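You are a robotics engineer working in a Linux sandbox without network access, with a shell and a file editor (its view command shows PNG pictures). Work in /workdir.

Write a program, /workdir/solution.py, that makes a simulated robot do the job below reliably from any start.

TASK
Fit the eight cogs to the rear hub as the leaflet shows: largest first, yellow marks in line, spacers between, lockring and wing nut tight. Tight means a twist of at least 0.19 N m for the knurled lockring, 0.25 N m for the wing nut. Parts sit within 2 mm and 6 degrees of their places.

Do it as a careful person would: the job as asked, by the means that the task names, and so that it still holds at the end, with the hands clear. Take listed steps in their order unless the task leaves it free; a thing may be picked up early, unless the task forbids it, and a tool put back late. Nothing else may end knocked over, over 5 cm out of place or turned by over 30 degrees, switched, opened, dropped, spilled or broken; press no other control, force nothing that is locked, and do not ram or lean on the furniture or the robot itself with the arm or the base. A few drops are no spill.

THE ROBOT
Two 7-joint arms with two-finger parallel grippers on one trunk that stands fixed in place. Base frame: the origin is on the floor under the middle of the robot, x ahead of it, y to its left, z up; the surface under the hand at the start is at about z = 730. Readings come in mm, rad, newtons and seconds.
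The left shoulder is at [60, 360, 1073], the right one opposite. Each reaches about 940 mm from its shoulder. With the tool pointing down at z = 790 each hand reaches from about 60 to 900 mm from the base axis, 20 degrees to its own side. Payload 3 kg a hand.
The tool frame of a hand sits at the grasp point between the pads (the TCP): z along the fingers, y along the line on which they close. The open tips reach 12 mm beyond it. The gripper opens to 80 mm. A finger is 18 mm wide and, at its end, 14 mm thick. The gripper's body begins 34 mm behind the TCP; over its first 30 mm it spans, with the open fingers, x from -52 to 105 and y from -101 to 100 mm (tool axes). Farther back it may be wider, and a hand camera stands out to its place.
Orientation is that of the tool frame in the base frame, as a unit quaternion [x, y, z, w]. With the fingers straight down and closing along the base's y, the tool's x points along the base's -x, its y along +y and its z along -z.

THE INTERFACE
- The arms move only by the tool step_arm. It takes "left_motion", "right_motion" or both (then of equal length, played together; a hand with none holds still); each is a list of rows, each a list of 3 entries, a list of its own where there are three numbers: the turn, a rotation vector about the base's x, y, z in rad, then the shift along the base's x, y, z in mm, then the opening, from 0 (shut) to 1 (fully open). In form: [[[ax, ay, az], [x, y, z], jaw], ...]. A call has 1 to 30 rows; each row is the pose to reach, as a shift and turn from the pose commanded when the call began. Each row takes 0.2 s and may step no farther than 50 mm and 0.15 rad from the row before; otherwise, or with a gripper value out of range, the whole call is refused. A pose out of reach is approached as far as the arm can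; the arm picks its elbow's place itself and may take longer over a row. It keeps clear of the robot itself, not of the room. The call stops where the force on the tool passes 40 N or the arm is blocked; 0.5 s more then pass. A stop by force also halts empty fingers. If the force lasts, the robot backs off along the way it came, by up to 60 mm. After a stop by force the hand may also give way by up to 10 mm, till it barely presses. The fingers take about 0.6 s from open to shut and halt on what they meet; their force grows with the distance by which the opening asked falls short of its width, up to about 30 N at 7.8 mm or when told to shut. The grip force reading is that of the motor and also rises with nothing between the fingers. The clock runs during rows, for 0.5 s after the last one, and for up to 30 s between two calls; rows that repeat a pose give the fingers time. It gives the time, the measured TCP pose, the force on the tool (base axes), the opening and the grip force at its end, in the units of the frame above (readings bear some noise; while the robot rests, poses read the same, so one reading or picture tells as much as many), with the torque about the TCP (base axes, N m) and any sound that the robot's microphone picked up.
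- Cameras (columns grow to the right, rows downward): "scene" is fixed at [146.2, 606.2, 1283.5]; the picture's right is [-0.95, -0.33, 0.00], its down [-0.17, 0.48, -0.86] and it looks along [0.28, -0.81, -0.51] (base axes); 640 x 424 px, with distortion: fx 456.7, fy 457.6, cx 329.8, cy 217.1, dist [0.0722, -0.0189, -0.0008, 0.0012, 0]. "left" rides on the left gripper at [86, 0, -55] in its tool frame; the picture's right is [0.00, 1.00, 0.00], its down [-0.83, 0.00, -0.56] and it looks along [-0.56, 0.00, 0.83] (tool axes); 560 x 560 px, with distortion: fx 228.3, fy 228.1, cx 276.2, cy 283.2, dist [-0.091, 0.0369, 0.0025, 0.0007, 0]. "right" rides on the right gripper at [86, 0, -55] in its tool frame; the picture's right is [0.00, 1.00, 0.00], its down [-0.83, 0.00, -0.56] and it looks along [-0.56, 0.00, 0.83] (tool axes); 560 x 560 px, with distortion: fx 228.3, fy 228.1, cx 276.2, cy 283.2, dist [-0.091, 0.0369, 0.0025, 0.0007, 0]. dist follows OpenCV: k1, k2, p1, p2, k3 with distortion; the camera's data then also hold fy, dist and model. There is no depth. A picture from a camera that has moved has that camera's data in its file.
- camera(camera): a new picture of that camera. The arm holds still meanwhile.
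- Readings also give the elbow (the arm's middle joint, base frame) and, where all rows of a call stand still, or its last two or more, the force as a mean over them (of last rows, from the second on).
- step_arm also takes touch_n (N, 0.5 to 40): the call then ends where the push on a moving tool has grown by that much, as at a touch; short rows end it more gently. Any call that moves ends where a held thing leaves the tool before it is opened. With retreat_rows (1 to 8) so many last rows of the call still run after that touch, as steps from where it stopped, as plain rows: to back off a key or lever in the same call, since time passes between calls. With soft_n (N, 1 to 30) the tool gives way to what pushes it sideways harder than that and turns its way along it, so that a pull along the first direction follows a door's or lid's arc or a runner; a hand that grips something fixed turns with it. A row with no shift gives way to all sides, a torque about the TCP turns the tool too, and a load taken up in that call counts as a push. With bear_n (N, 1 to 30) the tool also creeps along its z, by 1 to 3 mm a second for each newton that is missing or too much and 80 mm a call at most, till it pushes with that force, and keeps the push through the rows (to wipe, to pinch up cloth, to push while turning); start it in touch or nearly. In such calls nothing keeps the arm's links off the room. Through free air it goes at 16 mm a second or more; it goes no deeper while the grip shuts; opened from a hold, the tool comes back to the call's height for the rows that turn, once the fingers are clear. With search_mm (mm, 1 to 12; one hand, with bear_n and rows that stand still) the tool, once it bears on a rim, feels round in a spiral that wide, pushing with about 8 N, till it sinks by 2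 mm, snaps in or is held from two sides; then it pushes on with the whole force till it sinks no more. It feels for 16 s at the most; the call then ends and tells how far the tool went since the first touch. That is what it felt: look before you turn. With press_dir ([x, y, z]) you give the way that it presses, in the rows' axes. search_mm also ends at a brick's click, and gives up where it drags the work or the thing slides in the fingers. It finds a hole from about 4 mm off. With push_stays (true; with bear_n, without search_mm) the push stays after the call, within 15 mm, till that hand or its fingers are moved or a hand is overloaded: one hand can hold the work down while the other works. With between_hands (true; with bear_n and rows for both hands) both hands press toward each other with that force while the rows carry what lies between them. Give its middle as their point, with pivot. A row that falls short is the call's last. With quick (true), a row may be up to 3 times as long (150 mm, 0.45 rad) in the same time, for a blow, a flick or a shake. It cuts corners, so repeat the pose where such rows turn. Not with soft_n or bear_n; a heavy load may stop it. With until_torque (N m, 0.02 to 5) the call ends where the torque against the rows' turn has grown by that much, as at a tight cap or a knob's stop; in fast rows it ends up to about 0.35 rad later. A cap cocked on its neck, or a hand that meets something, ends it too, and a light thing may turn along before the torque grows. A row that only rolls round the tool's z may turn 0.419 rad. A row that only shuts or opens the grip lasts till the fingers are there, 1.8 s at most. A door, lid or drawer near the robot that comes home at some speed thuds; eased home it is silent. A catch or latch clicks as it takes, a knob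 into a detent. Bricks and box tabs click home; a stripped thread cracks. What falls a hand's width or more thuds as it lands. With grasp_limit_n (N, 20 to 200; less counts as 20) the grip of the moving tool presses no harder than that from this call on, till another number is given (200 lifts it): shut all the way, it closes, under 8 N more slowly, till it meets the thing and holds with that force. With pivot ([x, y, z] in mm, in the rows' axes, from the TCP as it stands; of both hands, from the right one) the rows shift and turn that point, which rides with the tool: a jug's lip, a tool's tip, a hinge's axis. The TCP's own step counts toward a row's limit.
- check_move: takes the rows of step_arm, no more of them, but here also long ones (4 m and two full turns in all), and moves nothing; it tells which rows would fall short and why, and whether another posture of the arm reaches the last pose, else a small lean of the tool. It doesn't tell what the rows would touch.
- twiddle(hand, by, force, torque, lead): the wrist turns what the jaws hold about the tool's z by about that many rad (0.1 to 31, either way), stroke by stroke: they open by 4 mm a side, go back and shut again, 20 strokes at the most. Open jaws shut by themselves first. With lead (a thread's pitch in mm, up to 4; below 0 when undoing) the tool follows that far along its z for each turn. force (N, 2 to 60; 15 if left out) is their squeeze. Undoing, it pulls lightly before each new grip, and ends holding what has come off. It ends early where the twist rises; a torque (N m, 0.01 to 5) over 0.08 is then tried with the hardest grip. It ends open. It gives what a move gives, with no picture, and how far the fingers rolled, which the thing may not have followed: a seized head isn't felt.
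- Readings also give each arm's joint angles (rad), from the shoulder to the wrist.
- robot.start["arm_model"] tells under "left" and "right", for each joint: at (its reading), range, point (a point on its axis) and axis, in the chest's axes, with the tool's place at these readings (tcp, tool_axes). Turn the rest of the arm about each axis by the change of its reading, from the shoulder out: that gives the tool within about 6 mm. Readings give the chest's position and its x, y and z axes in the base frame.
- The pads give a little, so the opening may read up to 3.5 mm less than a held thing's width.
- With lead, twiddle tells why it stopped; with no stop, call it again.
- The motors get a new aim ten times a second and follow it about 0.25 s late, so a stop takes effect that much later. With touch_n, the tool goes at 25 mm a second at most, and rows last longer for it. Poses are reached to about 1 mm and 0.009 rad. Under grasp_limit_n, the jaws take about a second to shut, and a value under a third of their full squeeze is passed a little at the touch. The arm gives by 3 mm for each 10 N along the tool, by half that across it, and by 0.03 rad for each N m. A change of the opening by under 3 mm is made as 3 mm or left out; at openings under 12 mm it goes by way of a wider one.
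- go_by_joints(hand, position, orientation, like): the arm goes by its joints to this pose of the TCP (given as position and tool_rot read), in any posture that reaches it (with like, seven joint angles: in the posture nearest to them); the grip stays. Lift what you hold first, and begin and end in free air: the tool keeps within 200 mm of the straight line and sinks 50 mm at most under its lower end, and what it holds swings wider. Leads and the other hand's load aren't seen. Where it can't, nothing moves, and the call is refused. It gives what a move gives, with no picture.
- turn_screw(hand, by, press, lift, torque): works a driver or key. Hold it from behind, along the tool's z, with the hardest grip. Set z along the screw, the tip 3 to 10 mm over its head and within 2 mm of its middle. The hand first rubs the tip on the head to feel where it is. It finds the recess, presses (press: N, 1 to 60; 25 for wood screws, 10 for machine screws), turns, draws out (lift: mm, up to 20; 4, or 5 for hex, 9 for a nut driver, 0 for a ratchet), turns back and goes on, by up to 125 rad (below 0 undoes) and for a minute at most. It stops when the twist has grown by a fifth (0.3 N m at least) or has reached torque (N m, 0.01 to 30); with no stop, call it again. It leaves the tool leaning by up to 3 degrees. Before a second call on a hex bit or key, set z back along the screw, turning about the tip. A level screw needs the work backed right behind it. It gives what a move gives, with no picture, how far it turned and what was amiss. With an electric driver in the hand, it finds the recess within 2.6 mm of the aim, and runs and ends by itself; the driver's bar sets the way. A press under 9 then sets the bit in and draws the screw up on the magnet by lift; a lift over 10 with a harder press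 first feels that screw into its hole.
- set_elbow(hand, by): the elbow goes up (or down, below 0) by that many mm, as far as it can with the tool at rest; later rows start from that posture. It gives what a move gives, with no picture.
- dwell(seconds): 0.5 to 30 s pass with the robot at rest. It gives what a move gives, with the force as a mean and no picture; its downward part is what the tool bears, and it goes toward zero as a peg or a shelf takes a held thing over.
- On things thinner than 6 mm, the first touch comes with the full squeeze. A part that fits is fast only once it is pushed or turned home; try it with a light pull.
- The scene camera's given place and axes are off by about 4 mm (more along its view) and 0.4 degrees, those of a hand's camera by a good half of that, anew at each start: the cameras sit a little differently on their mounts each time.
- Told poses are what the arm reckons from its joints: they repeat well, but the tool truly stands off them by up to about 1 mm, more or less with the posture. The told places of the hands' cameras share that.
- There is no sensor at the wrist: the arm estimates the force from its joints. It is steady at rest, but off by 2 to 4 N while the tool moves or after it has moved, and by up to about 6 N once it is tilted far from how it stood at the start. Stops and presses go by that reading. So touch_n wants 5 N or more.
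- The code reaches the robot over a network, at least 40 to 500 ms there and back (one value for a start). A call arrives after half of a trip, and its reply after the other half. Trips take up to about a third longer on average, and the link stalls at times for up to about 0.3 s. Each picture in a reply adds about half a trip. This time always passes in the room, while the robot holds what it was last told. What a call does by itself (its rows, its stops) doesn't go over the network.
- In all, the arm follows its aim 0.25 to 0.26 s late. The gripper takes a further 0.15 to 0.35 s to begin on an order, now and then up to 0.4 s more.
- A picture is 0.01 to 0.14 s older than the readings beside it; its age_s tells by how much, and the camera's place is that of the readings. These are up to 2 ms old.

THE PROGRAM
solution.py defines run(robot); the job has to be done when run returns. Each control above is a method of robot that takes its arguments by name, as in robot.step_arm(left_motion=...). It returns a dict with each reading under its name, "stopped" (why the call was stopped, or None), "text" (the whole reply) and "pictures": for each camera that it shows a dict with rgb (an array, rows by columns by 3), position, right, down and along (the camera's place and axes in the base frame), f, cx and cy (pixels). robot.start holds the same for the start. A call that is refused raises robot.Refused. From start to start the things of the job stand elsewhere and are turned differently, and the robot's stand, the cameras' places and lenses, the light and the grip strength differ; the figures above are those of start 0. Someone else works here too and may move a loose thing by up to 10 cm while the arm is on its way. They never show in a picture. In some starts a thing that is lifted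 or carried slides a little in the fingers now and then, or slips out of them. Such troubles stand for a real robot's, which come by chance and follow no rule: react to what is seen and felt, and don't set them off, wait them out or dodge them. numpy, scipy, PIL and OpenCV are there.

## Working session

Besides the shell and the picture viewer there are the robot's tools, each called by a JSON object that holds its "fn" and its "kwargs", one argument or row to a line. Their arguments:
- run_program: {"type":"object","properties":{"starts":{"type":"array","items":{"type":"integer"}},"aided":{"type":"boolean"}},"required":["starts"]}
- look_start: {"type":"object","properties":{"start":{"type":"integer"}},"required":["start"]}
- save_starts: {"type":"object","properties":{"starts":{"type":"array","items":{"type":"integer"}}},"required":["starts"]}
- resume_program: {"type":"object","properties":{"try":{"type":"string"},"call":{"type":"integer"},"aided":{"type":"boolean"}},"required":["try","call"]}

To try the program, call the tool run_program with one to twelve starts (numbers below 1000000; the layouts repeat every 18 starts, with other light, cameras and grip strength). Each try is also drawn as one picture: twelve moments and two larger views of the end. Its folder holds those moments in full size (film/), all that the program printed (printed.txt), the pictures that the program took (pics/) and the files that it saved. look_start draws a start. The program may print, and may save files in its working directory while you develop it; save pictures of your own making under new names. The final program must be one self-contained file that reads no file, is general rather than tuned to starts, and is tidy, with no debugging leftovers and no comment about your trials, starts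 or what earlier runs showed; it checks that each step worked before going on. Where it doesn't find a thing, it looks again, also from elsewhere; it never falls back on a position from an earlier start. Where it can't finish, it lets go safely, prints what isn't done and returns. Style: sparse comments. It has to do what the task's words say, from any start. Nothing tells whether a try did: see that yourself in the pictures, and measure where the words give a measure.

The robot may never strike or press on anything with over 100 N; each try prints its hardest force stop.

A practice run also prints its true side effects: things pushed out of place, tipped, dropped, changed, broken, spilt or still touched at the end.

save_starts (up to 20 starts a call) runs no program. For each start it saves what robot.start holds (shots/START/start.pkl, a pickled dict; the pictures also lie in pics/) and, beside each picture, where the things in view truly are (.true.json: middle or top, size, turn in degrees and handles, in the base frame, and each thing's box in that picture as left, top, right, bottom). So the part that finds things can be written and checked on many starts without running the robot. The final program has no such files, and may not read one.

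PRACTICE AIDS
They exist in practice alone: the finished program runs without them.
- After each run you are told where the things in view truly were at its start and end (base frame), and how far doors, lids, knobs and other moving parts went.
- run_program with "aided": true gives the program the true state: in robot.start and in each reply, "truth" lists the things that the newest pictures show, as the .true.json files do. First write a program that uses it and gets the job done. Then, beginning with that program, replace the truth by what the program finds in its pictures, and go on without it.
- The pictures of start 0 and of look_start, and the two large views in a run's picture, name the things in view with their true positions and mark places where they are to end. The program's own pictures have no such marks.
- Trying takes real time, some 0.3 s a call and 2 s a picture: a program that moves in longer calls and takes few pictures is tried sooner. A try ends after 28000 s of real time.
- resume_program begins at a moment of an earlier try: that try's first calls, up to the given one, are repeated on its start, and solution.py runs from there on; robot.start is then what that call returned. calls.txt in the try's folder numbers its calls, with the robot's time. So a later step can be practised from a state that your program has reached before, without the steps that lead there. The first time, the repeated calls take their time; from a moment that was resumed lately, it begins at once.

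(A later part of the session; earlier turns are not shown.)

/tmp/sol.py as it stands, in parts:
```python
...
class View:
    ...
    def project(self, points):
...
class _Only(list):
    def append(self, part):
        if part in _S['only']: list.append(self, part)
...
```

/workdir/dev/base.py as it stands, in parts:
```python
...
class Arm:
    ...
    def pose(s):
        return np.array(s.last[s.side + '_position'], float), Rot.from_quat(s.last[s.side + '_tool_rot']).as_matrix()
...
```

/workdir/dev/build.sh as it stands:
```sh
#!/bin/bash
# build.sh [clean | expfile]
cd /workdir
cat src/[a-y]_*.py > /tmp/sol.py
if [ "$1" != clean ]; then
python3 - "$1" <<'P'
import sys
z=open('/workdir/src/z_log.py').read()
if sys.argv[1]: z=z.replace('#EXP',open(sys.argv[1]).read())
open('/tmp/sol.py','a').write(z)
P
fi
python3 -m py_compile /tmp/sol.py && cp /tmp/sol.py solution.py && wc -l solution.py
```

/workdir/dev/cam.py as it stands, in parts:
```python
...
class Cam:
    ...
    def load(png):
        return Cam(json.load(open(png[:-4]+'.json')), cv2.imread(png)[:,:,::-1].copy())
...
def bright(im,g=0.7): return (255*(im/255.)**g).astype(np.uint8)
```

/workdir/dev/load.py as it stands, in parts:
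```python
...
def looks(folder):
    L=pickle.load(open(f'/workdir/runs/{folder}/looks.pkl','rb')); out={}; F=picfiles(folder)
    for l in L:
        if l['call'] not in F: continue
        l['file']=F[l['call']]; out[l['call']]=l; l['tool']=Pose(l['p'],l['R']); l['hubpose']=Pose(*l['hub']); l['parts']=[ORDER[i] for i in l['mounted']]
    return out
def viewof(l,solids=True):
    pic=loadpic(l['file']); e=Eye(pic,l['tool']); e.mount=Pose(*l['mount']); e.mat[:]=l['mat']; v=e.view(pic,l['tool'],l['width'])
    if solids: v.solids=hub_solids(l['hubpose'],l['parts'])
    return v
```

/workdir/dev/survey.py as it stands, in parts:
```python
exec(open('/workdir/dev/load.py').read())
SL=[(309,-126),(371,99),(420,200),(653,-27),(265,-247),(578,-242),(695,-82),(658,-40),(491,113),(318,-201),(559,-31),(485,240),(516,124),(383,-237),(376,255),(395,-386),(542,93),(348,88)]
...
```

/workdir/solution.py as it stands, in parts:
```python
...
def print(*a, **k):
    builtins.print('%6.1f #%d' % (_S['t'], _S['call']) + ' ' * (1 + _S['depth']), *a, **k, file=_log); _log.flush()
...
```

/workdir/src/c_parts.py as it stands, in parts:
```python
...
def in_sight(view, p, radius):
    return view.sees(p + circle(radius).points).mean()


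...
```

{"fn": "run_program", "kwargs": {
  "starts": [0,1,2,3,4,5,6,7,8,9,10,11],
  "aided": true
}}

```text
start 0: the program ran to its end; ended at 145 s after 84 calls; force stops 0; side effects: none; picture: runs/029_start0/film.png
truly, at the start (base frame, mm): twenty-one tooth cog middle [445.0, 50.0, 762.0], turned -80.0 degrees; cog spacer middle [550.0, -290.0, 756.0], turned -90.0 degrees; nineteen tooth cog middle [340.0, 145.0, 762.0], turned -115.0 degrees; cog spacer middle [550.0, -370.0, 756.0], turned -90.0 degrees; seventeen tooth cog middle [560.0, 50.0, 762.0], turned -60.0 degrees; cog spacer middle [550.0, -450.0, 756.0], turned -90.0 degrees; sixteen tooth cog middle [560.0, 155.0, 762.0], turned -105.0 degrees; cog spacer middle [475.0, -330.0, 756.0], turned -90.0 degrees; fifteen tooth cog middle [332.0, 35.0, 762.0], turned -90.0 degrees; cog spacer middle [475.0, -410.0, 756.0], turned -90.0 degrees; fourteen tooth cog middle [445.0, 160.0, 762.0], turned -70.0 degrees; cog spacer middle [475.0, -490.0, 756.0], turned -90.0 degrees; thirteen tooth cog middle [560.0, -45.0, 762.0], turned -125.0 degrees; cog spacer middle [400.0, -290.0, 756.0], turned -90.0 degrees; twelve tooth cog middle [445.0, -53.0, 762.0], turned -75.0 degrees; axle sleeve middle [309.0, -126.0, 748.0], turned 16.0 degrees
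truly, at the end (base frame, mm): twenty-one tooth cog middle [445.0, 50.0, 762.0], turned -80.0 degrees; cog spacer middle [550.0, -290.0, 756.0], turned -90.0 degrees; nineteen tooth cog middle [340.0, 145.0, 762.0], turned -115.0 degrees; cog spacer middle [550.0, -370.0, 756.0], turned -90.0 degrees; seventeen tooth cog middle [560.0, 50.0, 762.0], turned -60.0 degrees; cog spacer middle [550.0, -450.0, 756.0], turned -90.0 degrees; sixteen tooth cog middle [560.0, 155.0, 762.0], turned -105.0 degrees; cog spacer middle [475.0, -330.0, 756.0], turned -90.0 degrees; fifteen tooth cog middle [332.0, 35.0, 762.0], turned -90.0 degrees; cog spacer middle [475.0, -410.0, 756.0], turned -90.0 degrees; fourteen tooth cog middle [445.0, 160.0, 762.0], turned -70.0 degrees; cog spacer middle [475.0, -490.0, 756.0], turned -90.0 degrees; thirteen tooth cog middle [560.0, -45.0, 762.0], turned -125.0 degrees; cog spacer middle [400.0, -290.0, 756.0], turned -90.0 degrees; twelve tooth cog middle [445.0, -53.0, 762.0], turned -75.0 degrees; axle sleeve middle [480.0, -164.0, 881.0], turned 31.0 degrees

start 1: the program ran to its end; ended at 176 s after 92 calls; force stops 0; side effects: none; picture: runs/029_start1/film.png
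truly, at the start (base frame, mm): twenty-one tooth cog middle [445.0, 150.0, 762.0], turned -80.0 degrees; cog spacer middle [550.0, -190.0, 756.0], turned -90.0 degrees; nineteen tooth cog middle [340.0, 245.0, 762.0], turned -115.0 degrees; cog spacer middle [550.0, -270.0, 756.0], turned -90.0 degrees; seventeen tooth cog middle [560.0, 150.0, 762.0], turned -60.0 degrees; cog spacer middle [550.0, -350.0, 756.0], turned -90.0 degrees; sixteen tooth cog middle [560.0, 255.0, 762.0], turned -105.0 degrees; cog spacer middle [475.0, -230.0, 756.0], turned -90.0 degrees; fifteen tooth cog middle [332.0, 135.0, 762.0], turned -90.0 degrees; cog spacer middle [475.0, -310.0, 756.0], turned -90.0 degrees; fourteen tooth cog middle [445.0, 260.0, 762.0], turned -70.0 degrees; cog spacer middle [475.0, -390.0, 756.0], turned -90.0 degrees; thirteen tooth cog middle [560.0, 55.0, 762.0], turned -125.0 degrees; cog spacer middle [400.0, -190.0, 756.0], turned -90.0 degrees; twelve tooth cog middle [445.0, 47.0, 762.0], turned -75.0 degrees; axle sleeve middle [371.0, 99.0, 748.0], turned 41.0 degrees
truly, at the end (base frame, mm): twenty-one tooth cog middle [445.0, 150.0, 762.0], turned -80.0 degrees; cog spacer middle [550.0, -190.0, 756.0], turned -90.0 degrees; nineteen tooth cog middle [340.0, 245.0, 762.0], turned -115.0 degrees; cog spacer middle [550.0, -270.0, 756.0], turned -90.0 degrees; seventeen tooth cog middle [560.0, 150.0, 762.0], turned -60.0 degrees; cog spacer middle [550.0, -350.0, 756.0], turned -90.0 degrees; sixteen tooth cog middle [560.0, 255.0, 762.0], turned -105.0 degrees; cog spacer middle [475.0, -230.0, 756.0], turned -90.0 degrees; fifteen tooth cog middle [332.0, 135.0, 762.0], turned -90.0 degrees; cog spacer middle [475.0, -310.0, 756.0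], turned -90.0 degrees; fourteen tooth cog middle [445.0, 260.0, 762.0], turned -70.0 degrees; cog spacer middle [475.0, -390.0, 756.0], turned -90.0 degrees; thirteen tooth cog middle [560.0, 55.0, 762.0], turned -125.0 degrees; cog spacer middle [400.0, -190.0, 756.0], turned -90.0 degrees; twelve tooth cog middle [445.0, 47.0, 762.0], turned -75.0 degrees; axle sleeve middle [480.0, -64.0, 881.0], turned 11.0 degrees

start 2: the program ran to its end; ended at 298 s after 149 calls; force stops 0; side effects: none; picture: runs/029_start2/film.png
truly, at the start (base frame, mm): twenty-one tooth cog middle [445.0, 150.0, 762.0], turned -80.0 degrees; cog spacer middle [550.0, -190.0, 756.0], turned -90.0 degrees; nineteen tooth cog middle [340.0, 245.0, 762.0], turned -115.0 degrees; cog spacer middle [550.0, -270.0, 756.0], turned -90.0 degrees; seventeen tooth cog middle [560.0, 150.0, 762.0], turned -60.0 degrees; cog spacer middle [550.0, -350.0, 756.0], turned -90.0 degrees; sixteen tooth cog middle [560.0, 255.0, 762.0], turned -105.0 degrees; cog spacer middle [475.0, -230.0, 756.0], turned -90.0 degrees; fifteen tooth cog middle [332.0, 135.0, 762.0], turned -90.0 degrees; cog spacer middle [475.0, -310.0, 756.0], turned -90.0 degrees; fourteen tooth cog middle [445.0, 260.0, 762.0], turned -70.0 degrees; cog spacer middle [475.0, -390.0, 756.0], turned -90.0 degrees; thirteen tooth cog middle [560.0, 55.0, 762.0], turned -125.0 degrees; cog spacer middle [400.0, -190.0, 756.0], turned -90.0 degrees; twelve tooth cog middle [445.0, 47.0, 762.0], turned -75.0 degrees; axle sleeve middle [420.0, 200.0, 748.0], turned -85.0 degrees
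truly, at the end (base frame, mm): twenty-one tooth cog middle [445.0, 150.0, 762.0], turned -80.0 degrees; cog spacer middle [550.0, -190.0, 756.0], turned -90.0 degrees; nineteen tooth cog middle [340.0, 245.0, 762.0], turned -115.0 degrees; cog spacer middle [550.0, -270.0, 756.0], turned -90.0 degrees; seventeen tooth cog middle [560.0, 150.0, 762.0], turned -60.0 degrees; cog spacer middle [550.0, -350.0, 756.0], turned -90.0 degrees; sixteen tooth cog middle [560.0, 255.0, 762.0], turned -105.0 degrees; cog spacer middle [475.0, -230.0, 756.0], turned -90.0 degrees; fifteen tooth cog middle [332.0, 135.0, 762.0], turned -90.0 degrees; cog spacer middle [475.0, -310.0, 756.0], turned -90.0 degrees; fourteen tooth cog middle [445.0, 260.0, 762.0], turned -70.0 degrees; cog spacer middle [475.0, -390.0, 756.0], turned -90.0 degrees; thirteen tooth cog middle [560.0, 55.0, 762.0], turned -125.0 degrees; cog spacer middle [400.0, -190.0, 756.0], turned -90.0 degrees; twelve tooth cog middle [445.0, 47.0, 762.0], turned -75.0 degrees; axle sleeve middle [480.0, -65.0, 881.0], turned -114.0 degrees

start 3: the program ran to its end; ended at 127 s after 61 calls; force stops 0; side effects: none; picture: runs/029_start3/film.png
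truly, at the start (base frame, mm): twenty-one tooth cog middle [495.0, 200.0, 762.0], turned -80.0 degrees; cog spacer middle [600.0, -140.0, 756.0], turned -90.0 degrees; nineteen tooth cog middle [390.0, 295.0, 762.0], turned -115.0 degrees; cog spacer middle [600.0, -220.0, 756.0], turned -90.0 degrees; seventeen tooth cog middle [610.0, 200.0, 762.0], turned -60.0 degrees; cog spacer middle [600.0, -300.0, 756.0], turned -90.0 degrees; sixteen tooth cog middle [610.0, 305.0, 762.0], turned -105.0 degrees; cog spacer middle [525.0, -180.0, 756.0], turned -90.0 degrees; fifteen tooth cog middle [382.0, 185.0, 762.0], turned -90.0 degrees; cog spacer middle [525.0, -260.0, 756.0], turned -90.0 degrees; fourteen tooth cog middle [495.0, 310.0, 762.0], turned -70.0 degrees; cog spacer middle [525.0, -340.0, 756.0], turned -90.0 degrees; thirteen tooth cog middle [610.0, 105.0, 762.0], turned -125.0 degrees; cog spacer middle [450.0, -140.0, 756.0], turned -90.0 degrees; twelve tooth cog middle [495.0, 97.0, 762.0], turned -75.0 degrees; axle sleeve middle [653.0, -27.0, 748.0], turned 110.0 degrees
truly, at the end (base frame, mm): twenty-one tooth cog middle [495.0, 200.0, 762.0], turned -80.0 degrees; cog spacer middle [600.0, -140.0, 756.0], turned -90.0 degrees; nineteen tooth cog middle [390.0, 295.0, 762.0], turned -115.0 degrees; cog spacer middle [600.0, -220.0, 756.0], turned -90.0 degrees; seventeen tooth cog middle [530.0, -15.0, 835.0], turned -90.0 degrees; cog spacer middle [600.0, -300.0, 756.0], turned -90.0 degrees; sixteen tooth cog middle [610.0, 305.0, 762.0], turned -105.0 degrees; cog spacer middle [525.0, -180.0, 756.0], turned -90.0 degrees; fifteen tooth cog middle [382.0, 185.0, 762.0], turned -90.0 degrees; cog spacer middle [525.0, -260.0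, 756.0], turned -90.0 degrees; fourteen tooth cog middle [495.0, 310.0, 762.0], turned -70.0 degrees; cog spacer middle [525.0, -340.0, 756.0], turned -90.0 degrees; thirteen tooth cog middle [610.0, 105.0, 762.0], turned -125.0 degrees; cog spacer middle [450.0, -140.0, 756.0], turned -90.0 degrees; twelve tooth cog middle [495.0, 97.0, 762.0], turned -75.0 degrees; axle sleeve middle [653.0, -27.0, 748.0], turned 110.0 degrees

start 4: the program ran to its end; ended at 301 s after 187 calls; force stops 0; side effects: none; picture: runs/029_start4/film.png
truly, at the start (base frame, mm): twenty-one tooth cog middle [445.0, 150.0, 762.0], turned -80.0 degrees; cog spacer middle [550.0, -190.0, 756.0], turned -90.0 degrees; nineteen tooth cog middle [340.0, 245.0, 762.0], turned -115.0 degrees; cog spacer middle [550.0, -270.0, 756.0], turned -90.0 degrees; seventeen tooth cog middle [560.0, 150.0, 762.0], turned -60.0 degrees; cog spacer middle [550.0, -350.0, 756.0], turned -90.0 degrees; sixteen tooth cog middle [560.0, 255.0, 762.0], turned -105.0 degrees; cog spacer middle [475.0, -230.0, 756.0], turned -90.0 degrees; fifteen tooth cog middle [332.0, 135.0, 762.0], turned -90.0 degrees; cog spacer middle [475.0, -310.0, 756.0], turned -90.0 degrees; fourteen tooth cog middle [445.0, 260.0, 762.0], turned -70.0 degrees; cog spacer middle [475.0, -390.0, 756.0], turned -90.0 degrees; thirteen tooth cog middle [560.0, 55.0, 762.0], turned -125.0 degrees; cog spacer middle [400.0, -190.0, 756.0], turned -90.0 degrees; twelve tooth cog middle [445.0, 47.0, 762.0], turned -75.0 degrees; axle sleeve middle [265.0, -247.0, 739.0], turned 88.0 degrees
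truly, at the end (base frame, mm): twenty-one tooth cog middle [445.0, 150.0, 762.0], turned -80.0 degrees; cog spacer middle [550.0, -190.0, 756.0], turned -90.0 degrees; nineteen tooth cog middle [340.0, 245.0, 762.0], turned -115.0 degrees; cog spacer middle [550.0, -270.0, 756.0], turned -90.0 degrees; seventeen tooth cog middle [560.0, 150.0, 762.0], turned -60.0 degrees; cog spacer middle [550.0, -350.0, 756.0], turned -90.0 degrees; sixteen tooth cog middle [560.0, 255.0, 762.0], turned -105.0 degrees; cog spacer middle [475.0, -230.0, 756.0], turned -90.0 degrees; fifteen tooth cog middle [332.0, 135.0, 762.0], turned -90.0 degrees; cog spacer middle [475.0, -310.0, 756.0], turned -90.0 degrees; fourteen tooth cog middle [463.0, 38.0, 758.0], turned -87.0 degrees; cog spacer middle [475.0, -390.0, 756.0], turned -90.0 degrees; thirteen tooth cog middle [560.0, 55.0, 762.0], turned -125.0 degrees; cog spacer middle [400.0, -190.0, 756.0], turned -90.0 degrees; twelve tooth cog middle [459.0, 44.0, 758.0], turned -86.0 degrees; axle sleeve middle [265.0, -247.0, 739.0], turned 88.0 degrees

start 5: the program ran to its end; ended at 135 s after 89 calls; force stops 0; side effects: none; picture: runs/029_start5/film.png
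truly, at the start (base frame, mm): twenty-one tooth cog middle [445.0, 50.0, 762.0], turned -80.0 degrees; cog spacer middle [550.0, -290.0, 756.0], turned -90.0 degrees; nineteen tooth cog middle [340.0, 145.0, 762.0], turned -115.0 degrees; cog spacer middle [550.0, -370.0, 756.0], turned -90.0 degrees; seventeen tooth cog middle [560.0, 50.0, 762.0], turned -60.0 degrees; cog spacer middle [550.0, -450.0, 756.0], turned -90.0 degrees; sixteen tooth cog middle [560.0, 155.0, 762.0], turned -105.0 degrees; cog spacer middle [475.0, -330.0, 756.0], turned -90.0 degrees; fifteen tooth cog middle [332.0, 35.0, 762.0], turned -90.0 degrees; cog spacer middle [475.0, -410.0, 756.0], turned -90.0 degrees; fourteen tooth cog middle [445.0, 160.0, 762.0], turned -70.0 degrees; cog spacer middle [475.0, -490.0, 756.0], turned -90.0 degrees; thirteen tooth cog middle [560.0, -45.0, 762.0], turned -125.0 degrees; cog spacer middle [400.0, -290.0, 756.0], turned -90.0 degrees; twelve tooth cog middle [445.0, -53.0, 762.0], turned -75.0 degrees; axle sleeve middle [578.0, -242.0, 748.0], turned 41.0 degrees
truly, at the end (base frame, mm): twenty-one tooth cog middle [445.0, 50.0, 762.0], turned -80.0 degrees; cog spacer middle [550.0, -290.0, 756.0], turned -90.0 degrees; nineteen tooth cog middle [340.0, 145.0, 762.0], turned -115.0 degrees; cog spacer middle [550.0, -370.0, 756.0], turned -90.0 degrees; seventeen tooth cog middle [560.0, 50.0, 762.0], turned -60.0 degrees; cog spacer middle [550.0, -450.0, 756.0], turned -90.0 degrees; sixteen tooth cog middle [560.0, 155.0, 762.0], turned -105.0 degrees; cog spacer middle [475.0, -330.0, 756.0], turned -90.0 degrees; fifteen tooth cog middle [332.0, 35.0, 762.0], turned -90.0 degrees; cog spacer middle [475.0, -410.0, 756.0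], turned -90.0 degrees; fourteen tooth cog middle [445.0, 160.0, 762.0], turned -70.0 degrees; cog spacer middle [475.0, -490.0, 756.0], turned -90.0 degrees; thirteen tooth cog middle [560.0, -45.0, 762.0], turned -125.0 degrees; cog spacer middle [400.0, -290.0, 756.0], turned -90.0 degrees; twelve tooth cog middle [480.0, -165.0, 835.0], turned -90.0 degrees; axle sleeve middle [578.0, -242.0, 748.0], turned 40.0 degrees

start 6: the program ran to its end; ended at 98 s after 61 calls; force stops 0; side effects: none; picture: runs/029_start6/film.png
truly, at the start (base frame, mm): twenty-one tooth cog middle [545.0, 100.0, 762.0], turned -80.0 degrees; cog spacer middle [650.0, -240.0, 756.0], turned -90.0 degrees; nineteen tooth cog middle [440.0, 195.0, 762.0], turned -115.0 degrees; cog spacer middle [650.0, -320.0, 756.0], turned -90.0 degrees; seventeen tooth cog middle [660.0, 100.0, 762.0], turned -60.0 degrees; cog spacer middle [650.0, -400.0, 756.0], turned -90.0 degrees; sixteen tooth cog middle [660.0, 205.0, 762.0], turned -105.0 degrees; cog spacer middle [575.0, -280.0, 756.0], turned -90.0 degrees; fifteen tooth cog middle [432.0, 85.0, 762.0], turned -90.0 degrees; cog spacer middle [575.0, -360.0, 756.0], turned -90.0 degrees; fourteen tooth cog middle [545.0, 210.0, 762.0], turned -70.0 degrees; cog spacer middle [575.0, -440.0, 756.0], turned -90.0 degrees; thirteen tooth cog middle [660.0, 5.0, 762.0], turned -125.0 degrees; cog spacer middle [500.0, -240.0, 756.0], turned -90.0 degrees; twelve tooth cog middle [545.0, -3.0, 762.0], turned -75.0 degrees; axle sleeve middle [695.0, -82.0, 748.0], turned -22.0 degrees
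truly, at the end (base frame, mm): twenty-one tooth cog middle [545.0, 100.0, 762.0], turned -80.0 degrees; cog spacer middle [580.0, -115.0, 835.0], turned -84.0 degrees; nineteen tooth cog middle [440.0, 195.0, 762.0], turned -115.0 degrees; cog spacer middle [650.0, -320.0, 756.0], turned -90.0 degrees; seventeen tooth cog middle [660.0, 100.0, 762.0], turned -60.0 degrees; cog spacer middle [650.0, -400.0, 756.0], turned -90.0 degrees; sixteen tooth cog middle [660.0, 205.0, 762.0], turned -105.0 degrees; cog spacer middle [575.0, -280.0, 756.0], turned -90.0 degrees; fifteen tooth cog middle [432.0, 85.0, 762.0], turned -90.0 degrees; cog spacer middle [575.0, -360.0, 756.0], turned -90.0 degrees; fourteen tooth cog middle [545.0, 210.0, 762.0], turned -70.0 degrees; cog spacer middle [575.0, -440.0, 756.0], turned -90.0 degrees; thirteen tooth cog middle [660.0, 5.0, 762.0], turned -125.0 degrees; cog spacer middle [500.0, -240.0, 756.0], turned -90.0 degrees; twelve tooth cog middle [545.0, -3.0, 762.0], turned -75.0 degrees; axle sleeve middle [695.0, -82.0, 748.0], turned -22.0 degrees

start 7: the program ran to its end; ended at 248 s after 120 calls; force stops 0; side effects: none; picture: runs/029_start7/film.png
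truly, at the start (base frame, mm): twenty-one tooth cog middle [545.0, 200.0, 762.0], turned -80.0 degrees; cog spacer middle [650.0, -140.0, 756.0], turned -90.0 degrees; nineteen tooth cog middle [440.0, 295.0, 762.0], turned -115.0 degrees; cog spacer middle [650.0, -220.0, 756.0], turned -90.0 degrees; seventeen tooth cog middle [660.0, 200.0, 762.0], turned -60.0 degrees; cog spacer middle [650.0, -300.0, 756.0], turned -90.0 degrees; sixteen tooth cog middle [660.0, 305.0, 762.0], turned -105.0 degrees; cog spacer middle [575.0, -180.0, 756.0], turned -90.0 degrees; fifteen tooth cog middle [432.0, 185.0, 762.0], turned -90.0 degrees; cog spacer middle [575.0, -260.0, 756.0], turned -90.0 degrees; fourteen tooth cog middle [545.0, 310.0, 762.0], turned -70.0 degrees; cog spacer middle [575.0, -340.0, 756.0], turned -90.0 degrees; thirteen tooth cog middle [660.0, 105.0, 762.0], turned -125.0 degrees; cog spacer middle [500.0, -140.0, 756.0], turned -90.0 degrees; twelve tooth cog middle [545.0, 97.0, 762.0], turned -75.0 degrees; axle sleeve middle [658.0, -40.0, 748.0], turned -79.0 degrees
truly, at the end (base frame, mm): twenty-one tooth cog middle [545.0, 200.0, 762.0], turned -80.0 degrees; cog spacer middle [650.0, -140.0, 756.0], turned -90.0 degrees; nineteen tooth cog middle [440.0, 295.0, 762.0], turned -115.0 degrees; cog spacer middle [650.0, -220.0, 756.0], turned -90.0 degrees; seventeen tooth cog middle [660.0, 200.0, 762.0], turned -60.0 degrees; cog spacer middle [650.0, -300.0, 756.0], turned -90.0 degrees; sixteen tooth cog middle [660.0, 305.0, 762.0], turned -105.0 degrees; cog spacer middle [575.0, -180.0, 756.0], turned -90.0 degrees; fifteen tooth cog middle [432.0, 185.0, 762.0], turned -90.0 degrees; cog spacer middle [575.0, -260.0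, 756.0], turned -90.0 degrees; fourteen tooth cog middle [545.0, 310.0, 762.0], turned -70.0 degrees; cog spacer middle [575.0, -340.0, 756.0], turned -90.0 degrees; thirteen tooth cog middle [660.0, 105.0, 762.0], turned -125.0 degrees; cog spacer middle [500.0, -140.0, 756.0], turned -90.0 degrees; twelve tooth cog middle [545.0, 97.0, 762.0], turned -75.0 degrees; axle sleeve middle [579.0, -14.0, 881.0], turned -154.0 degrees

start 8: the program ran to its end; ended at 136 s after 84 calls; force stops 0; side effects: none; picture: runs/029_start8/film.png
truly, at the start (base frame, mm): twenty-one tooth cog middle [445.0, 150.0, 762.0], turned -80.0 degrees; cog spacer middle [550.0, -190.0, 756.0], turned -90.0 degrees; nineteen tooth cog middle [340.0, 245.0, 762.0], turned -115.0 degrees; cog spacer middle [550.0, -270.0, 756.0], turned -90.0 degrees; seventeen tooth cog middle [560.0, 150.0, 762.0], turned -60.0 degrees; cog spacer middle [550.0, -350.0, 756.0], turned -90.0 degrees; sixteen tooth cog middle [560.0, 255.0, 762.0], turned -105.0 degrees; cog spacer middle [475.0, -230.0, 756.0], turned -90.0 degrees; fifteen tooth cog middle [332.0, 135.0, 762.0], turned -90.0 degrees; cog spacer middle [475.0, -310.0, 756.0], turned -90.0 degrees; fourteen tooth cog middle [445.0, 260.0, 762.0], turned -70.0 degrees; cog spacer middle [475.0, -390.0, 756.0], turned -90.0 degrees; thirteen tooth cog middle [560.0, 55.0, 762.0], turned -125.0 degrees; cog spacer middle [400.0, -190.0, 756.0], turned -90.0 degrees; twelve tooth cog middle [445.0, 47.0, 762.0], turned -75.0 degrees; axle sleeve middle [491.0, 113.0, 748.0], turned -179.0 degrees
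truly, at the end (base frame, mm): twenty-one tooth cog middle [445.0, 150.0, 762.0], turned -80.0 degrees; cog spacer middle [550.0, -190.0, 756.0], turned -90.0 degrees; nineteen tooth cog middle [340.0, 245.0, 762.0], turned -115.0 degrees; cog spacer middle [550.0, -270.0, 756.0], turned -90.0 degrees; seventeen tooth cog middle [560.0, 150.0, 762.0], turned -60.0 degrees; cog spacer middle [550.0, -350.0, 756.0], turned -90.0 degrees; sixteen tooth cog middle [560.0, 255.0, 762.0], turned -105.0 degrees; cog spacer middle [475.0, -230.0, 756.0], turned -90.0 degrees; fifteen tooth cog middle [332.0, 135.0, 762.0], turned -90.0 degrees; cog spacer middle [475.0, -310.0, 756.0], turned -90.0 degrees; fourteen tooth cog middle [445.0, 260.0, 762.0], turned -70.0 degrees; cog spacer middle [475.0, -390.0, 756.0], turned -90.0 degrees; thirteen tooth cog middle [560.0, 55.0, 762.0], turned -125.0 degrees; cog spacer middle [400.0, -190.0, 756.0], turned -90.0 degrees; twelve tooth cog middle [445.0, 47.0, 762.0], turned -75.0 degrees; axle sleeve middle [480.0, -65.0, 881.0], turned -178.0 degrees

start 9: the program ran to its end; ended at 298 s after 182 calls; force stops 0; side effects: none; picture: runs/029_start9/film.png
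truly, at the start (base frame, mm): twenty-one tooth cog middle [445.0, 150.0, 762.0], turned -80.0 degrees; cog spacer middle [550.0, -190.0, 756.0], turned -90.0 degrees; nineteen tooth cog middle [340.0, 245.0, 762.0], turned -115.0 degrees; cog spacer middle [550.0, -270.0, 756.0], turned -90.0 degrees; seventeen tooth cog middle [560.0, 150.0, 762.0], turned -60.0 degrees; cog spacer middle [550.0, -350.0, 756.0], turned -90.0 degrees; sixteen tooth cog middle [560.0, 255.0, 762.0], turned -105.0 degrees; cog spacer middle [475.0, -230.0, 756.0], turned -90.0 degrees; fifteen tooth cog middle [332.0, 135.0, 762.0], turned -90.0 degrees; cog spacer middle [475.0, -310.0, 756.0], turned -90.0 degrees; fourteen tooth cog middle [445.0, 260.0, 762.0], turned -70.0 degrees; cog spacer middle [475.0, -390.0, 756.0], turned -90.0 degrees; thirteen tooth cog middle [560.0, 55.0, 762.0], turned -125.0 degrees; cog spacer middle [400.0, -190.0, 756.0], turned -90.0 degrees; twelve tooth cog middle [445.0, 47.0, 762.0], turned -75.0 degrees; axle sleeve middle [318.0, -201.0, 748.0], turned 1.0 degrees
truly, at the end (base frame, mm): twenty-one tooth cog middle [445.0, 150.0, 762.0], turned -80.0 degrees; cog spacer middle [550.0, -190.0, 756.0], turned -90.0 degrees; nineteen tooth cog middle [340.0, 245.0, 762.0], turned -115.0 degrees; cog spacer middle [550.0, -270.0, 756.0], turned -90.0 degrees; seventeen tooth cog middle [560.0, 150.0, 762.0], turned -60.0 degrees; cog spacer middle [550.0, -350.0, 756.0], turned -90.0 degrees; sixteen tooth cog middle [560.0, 255.0, 762.0], turned -105.0 degrees; cog spacer middle [475.0, -230.0, 756.0], turned -90.0 degrees; fifteen tooth cog middle [332.0, 135.0, 762.0], turned -90.0 degrees; cog spacer middle [475.0, -310.0, 756.0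], turned -90.0 degrees; fourteen tooth cog middle [445.0, 260.0, 762.0], turned -70.0 degrees; cog spacer middle [475.0, -390.0, 756.0], turned -90.0 degrees; thirteen tooth cog middle [560.0, 55.0, 762.0], turned -125.0 degrees; cog spacer middle [400.0, -190.0, 756.0], turned -90.0 degrees; twelve tooth cog middle [445.0, 47.0, 762.0], turned -75.0 degrees; axle sleeve middle [318.0, -201.0, 748.0], turned 1.0 degrees

start 10: the program ran to its end; ended at 251 s after 98 calls; force stops 0; side effects: none; picture: runs/029_start10/film.png
truly, at the start (base frame, mm): twenty-one tooth cog middle [445.0, 150.0, 762.0], turned -80.0 degrees; cog spacer middle [550.0, -190.0, 756.0], turned -90.0 degrees; nineteen tooth cog middle [340.0, 245.0, 762.0], turned -115.0 degrees; cog spacer middle [550.0, -270.0, 756.0], turned -90.0 degrees; seventeen tooth cog middle [560.0, 150.0, 762.0], turned -60.0 degrees; cog spacer middle [550.0, -350.0, 756.0], turned -90.0 degrees; sixteen tooth cog middle [560.0, 255.0, 762.0], turned -105.0 degrees; cog spacer middle [475.0, -230.0, 756.0], turned -90.0 degrees; fifteen tooth cog middle [332.0, 135.0, 762.0], turned -90.0 degrees; cog spacer middle [475.0, -310.0, 756.0], turned -90.0 degrees; fourteen tooth cog middle [445.0, 260.0, 762.0], turned -70.0 degrees; cog spacer middle [475.0, -390.0, 756.0], turned -90.0 degrees; thirteen tooth cog middle [560.0, 55.0, 762.0], turned -125.0 degrees; cog spacer middle [400.0, -190.0, 756.0], turned -90.0 degrees; twelve tooth cog middle [445.0, 47.0, 762.0], turned -75.0 degrees; axle sleeve middle [559.0, -31.0, 748.0], turned 22.0 degrees
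truly, at the end (base frame, mm): twenty-one tooth cog middle [445.0, 150.0, 762.0], turned -80.0 degrees; cog spacer middle [550.0, -190.0, 756.0], turned -90.0 degrees; nineteen tooth cog middle [340.0, 245.0, 762.0], turned -115.0 degrees; cog spacer middle [550.0, -270.0, 756.0], turned -90.0 degrees; seventeen tooth cog middle [560.0, 150.0, 762.0], turned -60.0 degrees; cog spacer middle [550.0, -350.0, 756.0], turned -90.0 degrees; sixteen tooth cog middle [560.0, 255.0, 762.0], turned -105.0 degrees; cog spacer middle [475.0, -230.0, 756.0], turned -90.0 degrees; fifteen tooth cog middle [332.0, 135.0, 762.0], turned -90.0 degrees; cog spacer middle [475.0, -310.0, 756.0], turned -90.0 degrees; fourteen tooth cog middle [445.0, 260.0, 762.0], turned -70.0 degrees; cog spacer middle [475.0, -390.0, 756.0], turned -90.0 degrees; thirteen tooth cog middle [560.0, 55.0, 762.0], turned -125.0 degrees; cog spacer middle [400.0, -190.0, 756.0], turned -90.0 degrees; twelve tooth cog middle [445.0, 47.0, 762.0], turned -75.0 degrees; axle sleeve middle [559.0, -31.0, 748.0], turned 22.0 degrees

start 11: the program ran to its end; ended at 301 s after 194 calls; force stops 0; side effects: none; picture: runs/029_start11/film.png
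truly, at the start (base frame, mm): twenty-one tooth cog middle [445.0, 150.0, 762.0], turned -80.0 degrees; cog spacer middle [550.0, -190.0, 756.0], turned -90.0 degrees; nineteen tooth cog middle [340.0, 245.0, 762.0], turned -115.0 degrees; cog spacer middle [550.0, -270.0, 756.0], turned -90.0 degrees; seventeen tooth cog middle [560.0, 150.0, 762.0], turned -60.0 degrees; cog spacer middle [550.0, -350.0, 756.0], turned -90.0 degrees; sixteen tooth cog middle [560.0, 255.0, 762.0], turned -105.0 degrees; cog spacer middle [475.0, -230.0, 756.0], turned -90.0 degrees; fifteen tooth cog middle [332.0, 135.0, 762.0], turned -90.0 degrees; cog spacer middle [475.0, -310.0, 756.0], turned -90.0 degrees; fourteen tooth cog middle [445.0, 260.0, 762.0], turned -70.0 degrees; cog spacer middle [475.0, -390.0, 756.0], turned -90.0 degrees; thirteen tooth cog middle [560.0, 55.0, 762.0], turned -125.0 degrees; cog spacer middle [400.0, -190.0, 756.0], turned -90.0 degrees; twelve tooth cog middle [445.0, 47.0, 762.0], turned -75.0 degrees; axle sleeve middle [485.0, 240.0, 748.0], turned -100.0 degrees
truly, at the end (base frame, mm): twenty-one tooth cog middle [445.0, 150.0, 762.0], turned -80.0 degrees; cog spacer middle [550.0, -190.0, 756.0], turned -90.0 degrees; nineteen tooth cog middle [378.0, 195.0, 740.0], turned -115.0 degrees; cog spacer middle [550.0, -270.0, 756.0], turned -90.0 degrees; seventeen tooth cog middle [560.0, 150.0, 762.0], turned -60.0 degrees; cog spacer middle [550.0, -350.0, 756.0], turned -90.0 degrees; sixteen tooth cog middle [560.0, 255.0, 762.0], turned -105.0 degrees; cog spacer middle [475.0, -230.0, 756.0], turned -90.0 degrees; fifteen tooth cog middle [332.0, 135.0, 762.0], turned -90.0 degrees; cog spacer middle [475.0, -310.0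, 756.0], turned -90.0 degrees; fourteen tooth cog middle [445.0, 260.0, 762.0], turned -70.0 degrees; cog spacer middle [475.0, -390.0, 756.0], turned -90.0 degrees; thirteen tooth cog middle [560.0, 55.0, 762.0], turned -125.0 degrees; cog spacer middle [400.0, -190.0, 756.0], turned -90.0 degrees; twelve tooth cog middle [445.0, 47.0, 762.0], turned -75.0 degrees; axle sleeve middle [485.0, 240.0, 748.0], turned -100.0 degrees
```

```bash
cd /workdir; for n in 0 1 2 3 4 5 6 7 8 9 10 11; do echo "-- $n"; grep -E "DROPPED|! mount|CHECK|< approach|Not fit|not seen|heard|< take_stock None [a-z0-9]" runs/029_start$n/log.txt | awk '/DROPPED/{d=1} d||n==7' n=$n | sed -E 's/ +/ /g; s/ F \[.*heard/ heard/; s/ cpu [0-9.]+//' | cut -c1-130 | head -14; done
```

```text
-- 0
 85.7 #48 DROPPED at [ 379. -379.] []
 85.7 #48 ! mount dropped on purpose
 94.9 #55 < take_stock None war:0.66(379 -378 740)
 100.5 #59 < approach Grip(right 379.5 -378.0 751.5 y0.0 t0.0 ((0, 0.0), 0))
 133.9 #78 CHECK washer 0.67 dz 0.3 []
-- 1
 100.8 #51 DROPPED at [359. -50.] []
 100.8 #51 ! mount dropped on purpose
 112.7 #58 < take_stock None war:0.66(358 -49 740)
 119.3 #62 < take_stock None war:0.61(322 -102 740)
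 128.8 #67 < approach Grip(right 322.6 -100.6 751.5 y-15.0 t0.0 ((0, 0.0), 0))
 164.8 #86 CHECK washer 0.69 dz 0.4 []
-- 2
 235.1 #113 DROPPED at [358. -50.] []
 235.1 #113 ! mount dropped on purpose
 247.5 #120 < take_stock None war:0.68(358 -52 740)
 253.7 #124 < approach Grip(left 357.9 -50.2 751.5 y0.0 t0.0 ((0, 0.0), 0))
 287.3 #143 CHECK washer 0.64 dz 0.5 []
-- 3
 57.7 #27 DROPPED at [567. 159.] [([568.0, 158.0, 740.0], -60.0, 0)]
 57.7 #27 ! mount dropped on purpose
 69.2 #33 < take_stock None 17g:0.80(567 159 740)
 74.9 #36 < approach Grip(left 568.3 158.7 751.5 y-9.9 t0.0 ((0, 0.0), 0))
 114.9 #55 CHECK 17-tooth cog 0.40 dz -3.2 [([530.0, -15.0, 835.0], -90.0, 0)]
-- 4
 89.4 #52 DROPPED at [488. 220.] [([487.0, 219.0, 740.0], -70.0, 0)]
 89.4 #52 ! mount dropped on purpose
 101.1 #59 < take_stock None 14g:0.85(487 219 740)
 108.9 #63 < approach Grip(left 487.5 218.9 751.5 y-99.6 t0.0 ((0, 0.0), 0))
 121.5 #70 . l step 10 459.5 -7.7 937.0 y-112.4 t0.1 w 0.0 g 22.9 heard: thud', 'stopped in row 6 (left hand): the held thing left
 121.5 #70 ! mount it slipped out of the fingers
 133.8 #78 CHECK 14-tooth cog 0.10 dz 5.1 [([463.0, 38.0, 758.0], -87.0, 37)]
 141.0 #83 CHECK 14-tooth cog 0.09 dz 6.3 [([463.0, 38.0, 758.0], -87.0, 37)]
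 146.8 #87 < take_stock None 
 149.3 #89 < take_stock None 
 153.2 #92 < take_stock None 
 158.1 #96 < take_stock None 
 162.0 #98 < take_stock None 
 165.0 #100 < take_stock None 
-- 5
 42.6 #26 DROPPED at [ 338. -139.] [([337.0, -139.0, 740.0], -75.0, 0)]
 42.6 #26 ! mount dropped on purpose
 50.5 #32 < take_stock None 12g:0.80(338 -138 740)
 55.0 #35 < approach Grip(left 338.4 -138.2 751.5 y15.3 t0.0 ((0, 0.0), 0))
 85.2 #54 CHECK 12-tooth cog 0.14 dz -1.1 [([480.0, -165.0, 835.0], -90.0, 0)]
 92.1 #59 CHECK 12-tooth cog 0.07 dz 0.5 [([480.0, -165.0, 835.0], -90.0, 0)]
 97.9 #63 < take_stock None 
 100.3 #65 < take_stock None 
 104.0 #68 < take_stock None 
 109.9 #72 < take_stock None 
 113.9 #74 < take_stock None 
 116.4 #76 < take_stock None 
 120.3 #79 < take_stock None 
 124.8 #83 < take_stock None 
-- 6
 43.9 #26 DROPPED at [ 519. -319.] [([518.0, -320.0, 740.0], -85.0, 0), ([650.0, -320.0, 756.0], -90.0, 0), ([650.0, -400.0, 756.0
 43.9 #26 ! mount dropped on purpose
 54.1 #33 < take_stock None sp1:0.85(518 -320 741)
 59.4 #37 < approach Grip(right 518.8 -320.1 751.5 y-0.0 t0.0 ((0, 0.0), 0))
 88.2 #55 CHECK spacer 1 0.65 dz -1.2 [([580.0, -115.0, 835.0], -84.0, 0)]
-- 7
 19.1 #15 < take_stock None 21g:0.81(546 199 762) sp1:0.71(499 -140 756) 19g:0.73(441 294 762) sp2:0.70(651 -299 756) 17g:0.68(662
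 31.5 #18 < approach Grip(left 440.9 85.0 755.5 y0.0 t0.0 ((0, 9.5), 0))
 166.3 #69 CHECK lockring 0.65 dz 0.0 []
 173.1 #74 < approach Grip(right 659.0 -39.8 758.0 y-15.0 t34.0 ((34, 10.0), 0))
 203.4 #92 CHECK sleeve 0.58 dz -0.6 [([579.0, -14.0, 881.0], -155.0, 0)]
 210.0 #96 < approach Grip(right 440.5 -74.7 756.0 y-0.0 t0.0 ((0, 4.0), 0))
 237.6 #114 CHECK washer 0.68 dz -0.4 []
-- 8
 45.1 #27 DROPPED at [387. -9.] [([387.0, -8.0, 748.0], -179.0, 0)]
 45.1 #27 ! mount dropped on purpose
 52.9 #33 < take_stock None sle:0.86(387 -8 748)
 59.9 #36 < approach Grip(left 387.2 -6.9 758.0 y90.0 t34.0 ((34, 10.0), 0))
 88.0 #54 CHECK sleeve 0.64 dz -0.4 [([480.0, -65.0, 881.0], -178.0, 0)]
 94.7 #59 < approach Grip(right 340.7 -124.9 756.0 y0.0 t0.0 ((0, 4.0), 0))
 125.0 #78 CHECK washer 0.66 dz -0.3 []
-- 9
 53.6 #27 DROPPED at [ 338. -353.] []
 53.6 #27 ! mount dropped on purpose
 64.9 #34 < take_stock None 
 70.2 #38 < take_stock None 
 74.4 #41 < take_stock None 
 77.2 #43 < take_stock None 
 83.2 #47 < take_stock None 
 85.9 #49 < take_stock None 
 91.8 #52 < take_stock None 
 96.9 #56 < take_stock None 
 96.9 #56 ! mount it was not found
 108.5 #63 CHECK wing nut 0.02 dz 3.7 []
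 116.3 #68 CHECK wing nut 0.02 dz 13.0 []
 123.0 #72 < take_stock None 
-- 10
 55.7 #27 DROPPED at [338. -10.] []
 55.7 #27 ! mount dropped on purpose
 65.3 #33 < take_stock None log:0.80(338 -11 746)
 76.8 #38 < approach Grip(right 337.5 -9.9 755.5 y0.0 t0.0 ((0, 9.5), 0))
 238.1 #92 CHECK lockring 0.71 dz 0.4 []
-- 11
 50.2 #29 DROPPED at [377. 198.] [([378.0, 195.0, 740.0], -115.0, 0)]
 50.2 #29 ! mount dropped on purpose
 60.8 #36 < take_stock None 19g:0.87(378 195 740)
 63.5 #38 < take_stock None 
 68.9 #42 < take_stock None 
 74.0 #45 < take_stock None 
 76.8 #47 < take_stock None 
 82.7 #51 < take_stock None 
 85.3 #53 < take_stock None 
 89.6 #56 < take_stock None 
 94.5 #60 < take_stock None 
 94.5 #60 ! mount it was not found
 105.5 #67 CHECK 19-tooth cog 0.06 dz 33.5 [([378.0, 195.0, 740.0], -115.0, 0)]
 113.1 #72 CHECK 19-tooth cog 0.10 dz 32.6 [([378.0, 195.0, 740.0], -115.0, 0)]
```

```bash
cd /workdir; dev/build.sh clean; awk 'length>120{print FILENAME":"FNR": "length": "$0}' src/[a-y]_*.py; python3 -m pyflakes solution.py 2>&1 | head; python3 - <<'E'
import ast,re,collections
s=open('/workdir/solution.py').read(); t=ast.parse(s)
words=collections.Counter(re.findall(r'\w+',s))
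for n in ast.walk(t):
    if isinstance(n,(ast.FunctionDef,ast.ClassDef)) and words[n.name]<2: print('unused',n.name)
    if isinstance(n,ast.Attribute) and isinstance(n.ctx,ast.Store) and words[n.attr]<2: print('attr',n.attr)
    if isinstance(n,ast.Name) and isinstance(n.ctx,ast.Store) and words[n.id]<2: print('name',n.id)
    if isinstance(n,ast.FunctionDef):
        used={m.id for m in ast.walk(n) if isinstance(m,ast.Name) and isinstance(m.ctx,ast.Load)}
        for a in n.args.args:
            if a.arg not in used and a.arg!='self': print('arg',n.name,a.arg)
        for m in ast.walk(n):
            if isinstance(m,ast.Name) and isinstance(m.ctx,ast.Store) and m.id not in used and m.id!='_': print('local',n.name,m.id)
E
```

```text
1428 solution.py
src/c_parts.py:62: 126:         return [Pose(raised(xy, z)) for xy in ring_spots(views, area, z + self.height / 2, self.rims, self.colour, self.face)]
src/d_arm.py:63: 123:         return self.sign * (self.unwound(yaw) - heading(pose.p - self.shoulder)) - 55 * min(np.linalg.norm(swing) / 0.6, 1)
src/d_arm.py:84: 121:         return {f'{self.side}_motion': [[by.tolist(), shift.tolist(), min(self.jaw / OPEN, 1.0)] for by, shift in steps]}
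src/e_plan.py:12: 127: PALM = filled([((-20, 20), (-101, 101), (-34, -106)), ((-27, 27), (-45, 45), (-42, -106)), ((-52, -27), (-16, 16), (-45, -80)),
src/e_plan.py:13: 128:                ((27, 75), (-12, 12), (-55, -90)), ((75, 105), (-22, 22), (-50, -81)), ((-40, 40), (-40, 40), (-110, -180))], 13)
src/e_plan.py:53: 125:         palm, fingers = (np.vstack([self.tool.place(points) + shift for shift in shifts]) for points in (PALM, self.fingers))
src/e_plan.py:56: 128:         gaps = [palm[:, 2].min() - MAT, (before * np.sin(LEAFLET_SLOPE) + (points[:, 2] - TABLE) * np.cos(LEAFLET_SLOPE)).min()]
src/e_plan.py:68: 121:     return [Grip(arm, part, pose, yaw, hold, slide) for hold, yaw, slide in product(holds, part.grip_yaws(pose), slides)]
src/e_plan.py:83: 125:     return (wrap(yaw - easy) / 45) ** 2 / 2 + max(roll - 95, -185 - roll, 0) + max(apart(tool.p, arm.shoulder) - 680, 0) / 10
src/f_job.py:60: 136:         spacers = sorted((self.places.pop(part) for part in SPACERS if part in self.places), key=lambda pose: apart(pose.p, self.hub.p))
src/f_job.py:72: 121:             stripe, share = max((bearing(view, YELLOW, self.hub, (17,), z) for z in (-10, -17, -24)), key=lambda b: b[1])
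python3.13: No module named pyflakes
unused run
unused __matmul__
unused __add__
arg edges pose
arg spins pose
arg face_on view
arg guesses fallen
arg support pose
arg spins pose
```

View /workdir/runs/029_start9/film.png

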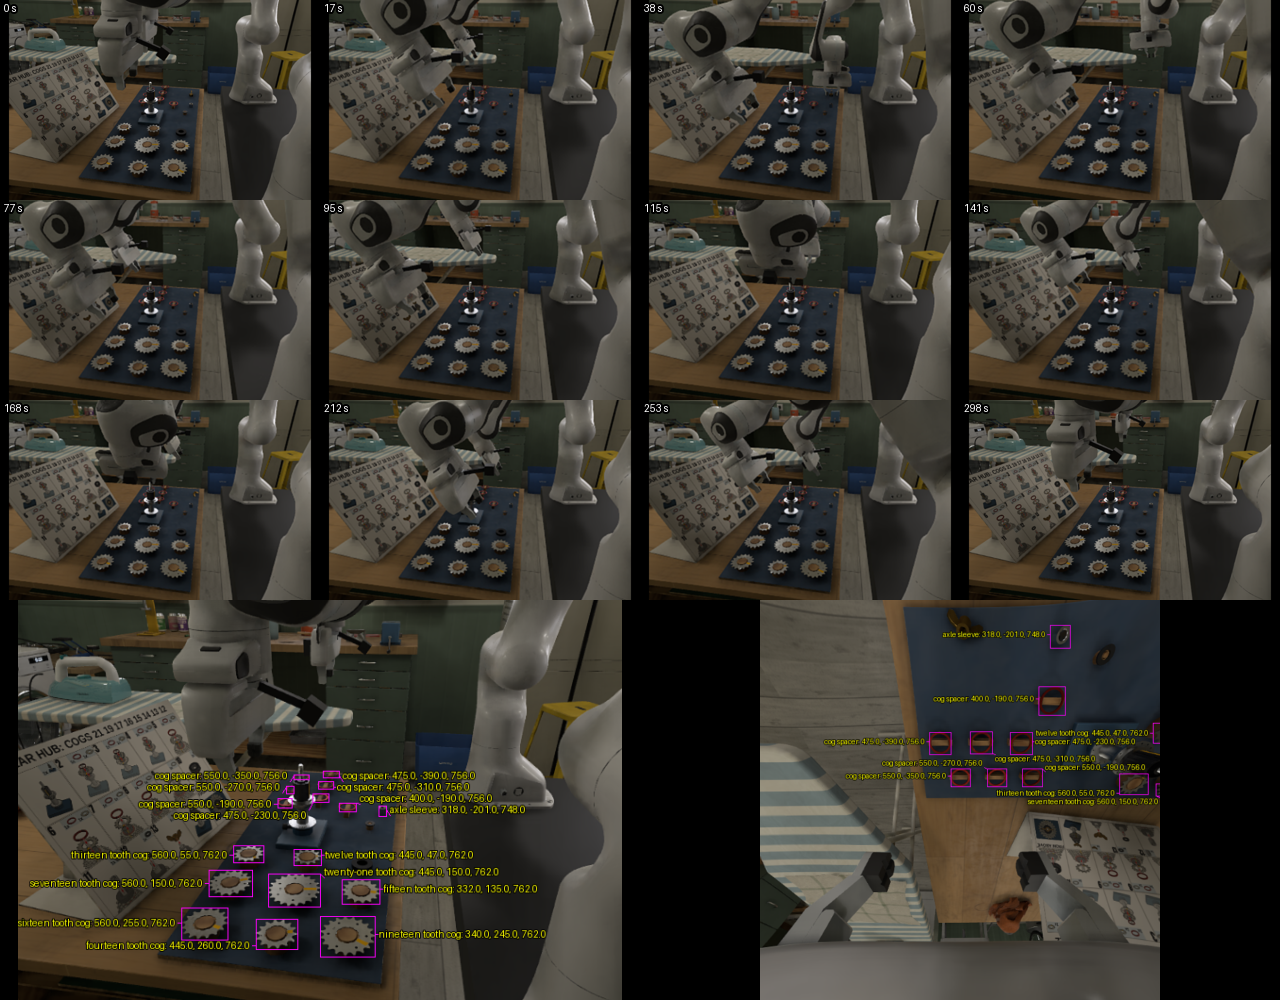

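```bash
cd /workdir; cat > /tmp/n.py <<'E'
exec(open('/workdir/dev/load.py').read())
L=looks('029_start9'); ims=[]
for c,l in L.items():
    v=viewof(l); p=np.array([325,-345,745.])
    if c<60 and in_sight(v,p,20)>0.9 and np.linalg.norm(v.pose.p-p)<270:
        uv=np.clip(v.project(p[None])[0].astype(int),70,490)
        im=cv2.resize(bright(v.rgb[uv[1]-70:uv[1]+70,uv[0]-70:uv[0]+70],0.7),None,fx=3,fy=3,interpolation=cv2.INTER_CUBIC)
        cv2.putText(im,str(c),(5,20),0,0.7,(255,255,0),2); ims.append(im)
cv2.imwrite('/tmp/w.png',np.hstack(ims[:4])[:,:,::-1])
E
python3 /tmp/n.py; dev/lg 029_start9 15 30 150
```

```text
 22.6 #15 > take_stock [v,v,v,v] [[200,800],[-620,480]] [21-tooth cog,spacer 1,19-tooth cog,spacer 2,17-tooth cog,spacer 3]
 22.6 #15 < take_stock None 21g:0.85(446 150 762) sp1:0.72(400 -192 756) 19g:0.75(340 244 762) sp2:0.66(476 -233 757) 17g:0.82(561 150 762) sp3:0.72(4
 22.6 #15 > search []
 22.6 #15 < search None
 22.6 #15 < survey None
 22.6 #15 ========= wing nut real 37
 32.6 #16 . r 12 325.9 -331.3 950.1 y-87.7 t20.9 w 35.4 g 0.1 F [0.6, -1.8, -1.9] Tz 0.16 q7 1.2 
 34.6 #17 . r 6 325.5 -331.9 796.8 y-87.2 t21.4 w 35.4 g 0.0 F [0.6, -2.0, 0.1] Tz 0.16 q7 0.7 
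 34.6 #18 pin wing nut 0.80 P(325.9 -328.8 745.0 y-88.6 l0.0) true []
 34.6 #18 < approach Grip(right 325.9 -329.6 756.0 y-88.9 t19.9 ((20, 11.0), 0))
 37.7 #19 . r 9 325.5 -329.7 756.5 y-88.8 t19.5 w 35.4 g 0.1 F [0.9, 0.1, -0.6] Tz 0.2 q7 0.2 {touch_n: 8} 
 39.8 #20 . r 3 325.2 -329.8 755.6 y-88.8 t19.6 w 19.2 g 18.0 F [1.2, -0.1, -0.4] Tz 0.24 q7 0.2 {grasp_limit_n: 20} 
 41.2 #21 . r 3 325.2 -329.8 755.6 y-88.8 t19.6 w 19.2 g 18.0 F [1.3, 0.0, -0.5] Tz 0.25 q7 0.2 {grasp_limit_n: 200} 
 42.8 #22 . r 4 325.6 -329.7 771.3 y-89.4 t20.0 w 19.2 g 17.7 F [-0.3, -1.4, -1.1] Tz 0.02 q7 0.5 
 45.3 #23 . r 4 325.9 -329.3 930.5 y-90.7 t21.8 w 19.2 g 17.7 F [1.5, -2.1, -1.9] Tz 0.14 q7 1.3 
 46.4 #24 . r 1 338.0 -352.6 950.2 y-89.3 t20.2 w 19.2 g 18.4 F [0.5, -1.5, -1.4] Tz 0.14 q7 1.2 
 49.0 #25 . r 5 337.3 -353.7 850.0 y-89.6 t20.8 w 19.2 g 18.0 F [0.2, -1.4, -1.0] Tz 0.11 q7 1.0 
 51.4 #26 . r 3 337.4 -353.6 849.8 y-89.6 t20.8 w 79.8 g 0.0 F [0.3, -1.3, -0.7] Tz 0.11 q7 1.0 [heard: thud]
 53.6 #27 . r 3 337.4 -353.6 849.8 y-89.6 t20.8 w 0.0 g 17.8 F [0.4, -1.5, -0.7] Tz 0.11 q7 1.0 
 53.6 #27 DROPPED at [ 338. -353.] []
 53.6 #27 ! line_up dropped on purpose
 53.6 #27 ! thread_on dropped on purpose
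 53.6 #27 ! mount dropped on purpose
 53.6 #27 wing nut: dropped on purpose
 55.0 #28 . l 3 529.4 234.9 929.9 y0.2 t33.8 w 80.0 g 0.1 F [-2.6, 3.0, -2.2] Tz 0.29 q7 0.2 
 56.2 #29 . l 2 529.5 234.9 949.9 y0.2 t33.8 w 80.0 g 0.0 F [-0.7, 1.1, -1.7] Tz 0.09 q7 0.2 
 57.9 #30 . r 3 337.4 -353.6 849.8 y-89.6 t20.8 w 12.0 g 0.0 F [0.3, -1.8, -0.5] Tz 0.1 q7 1.0 
```

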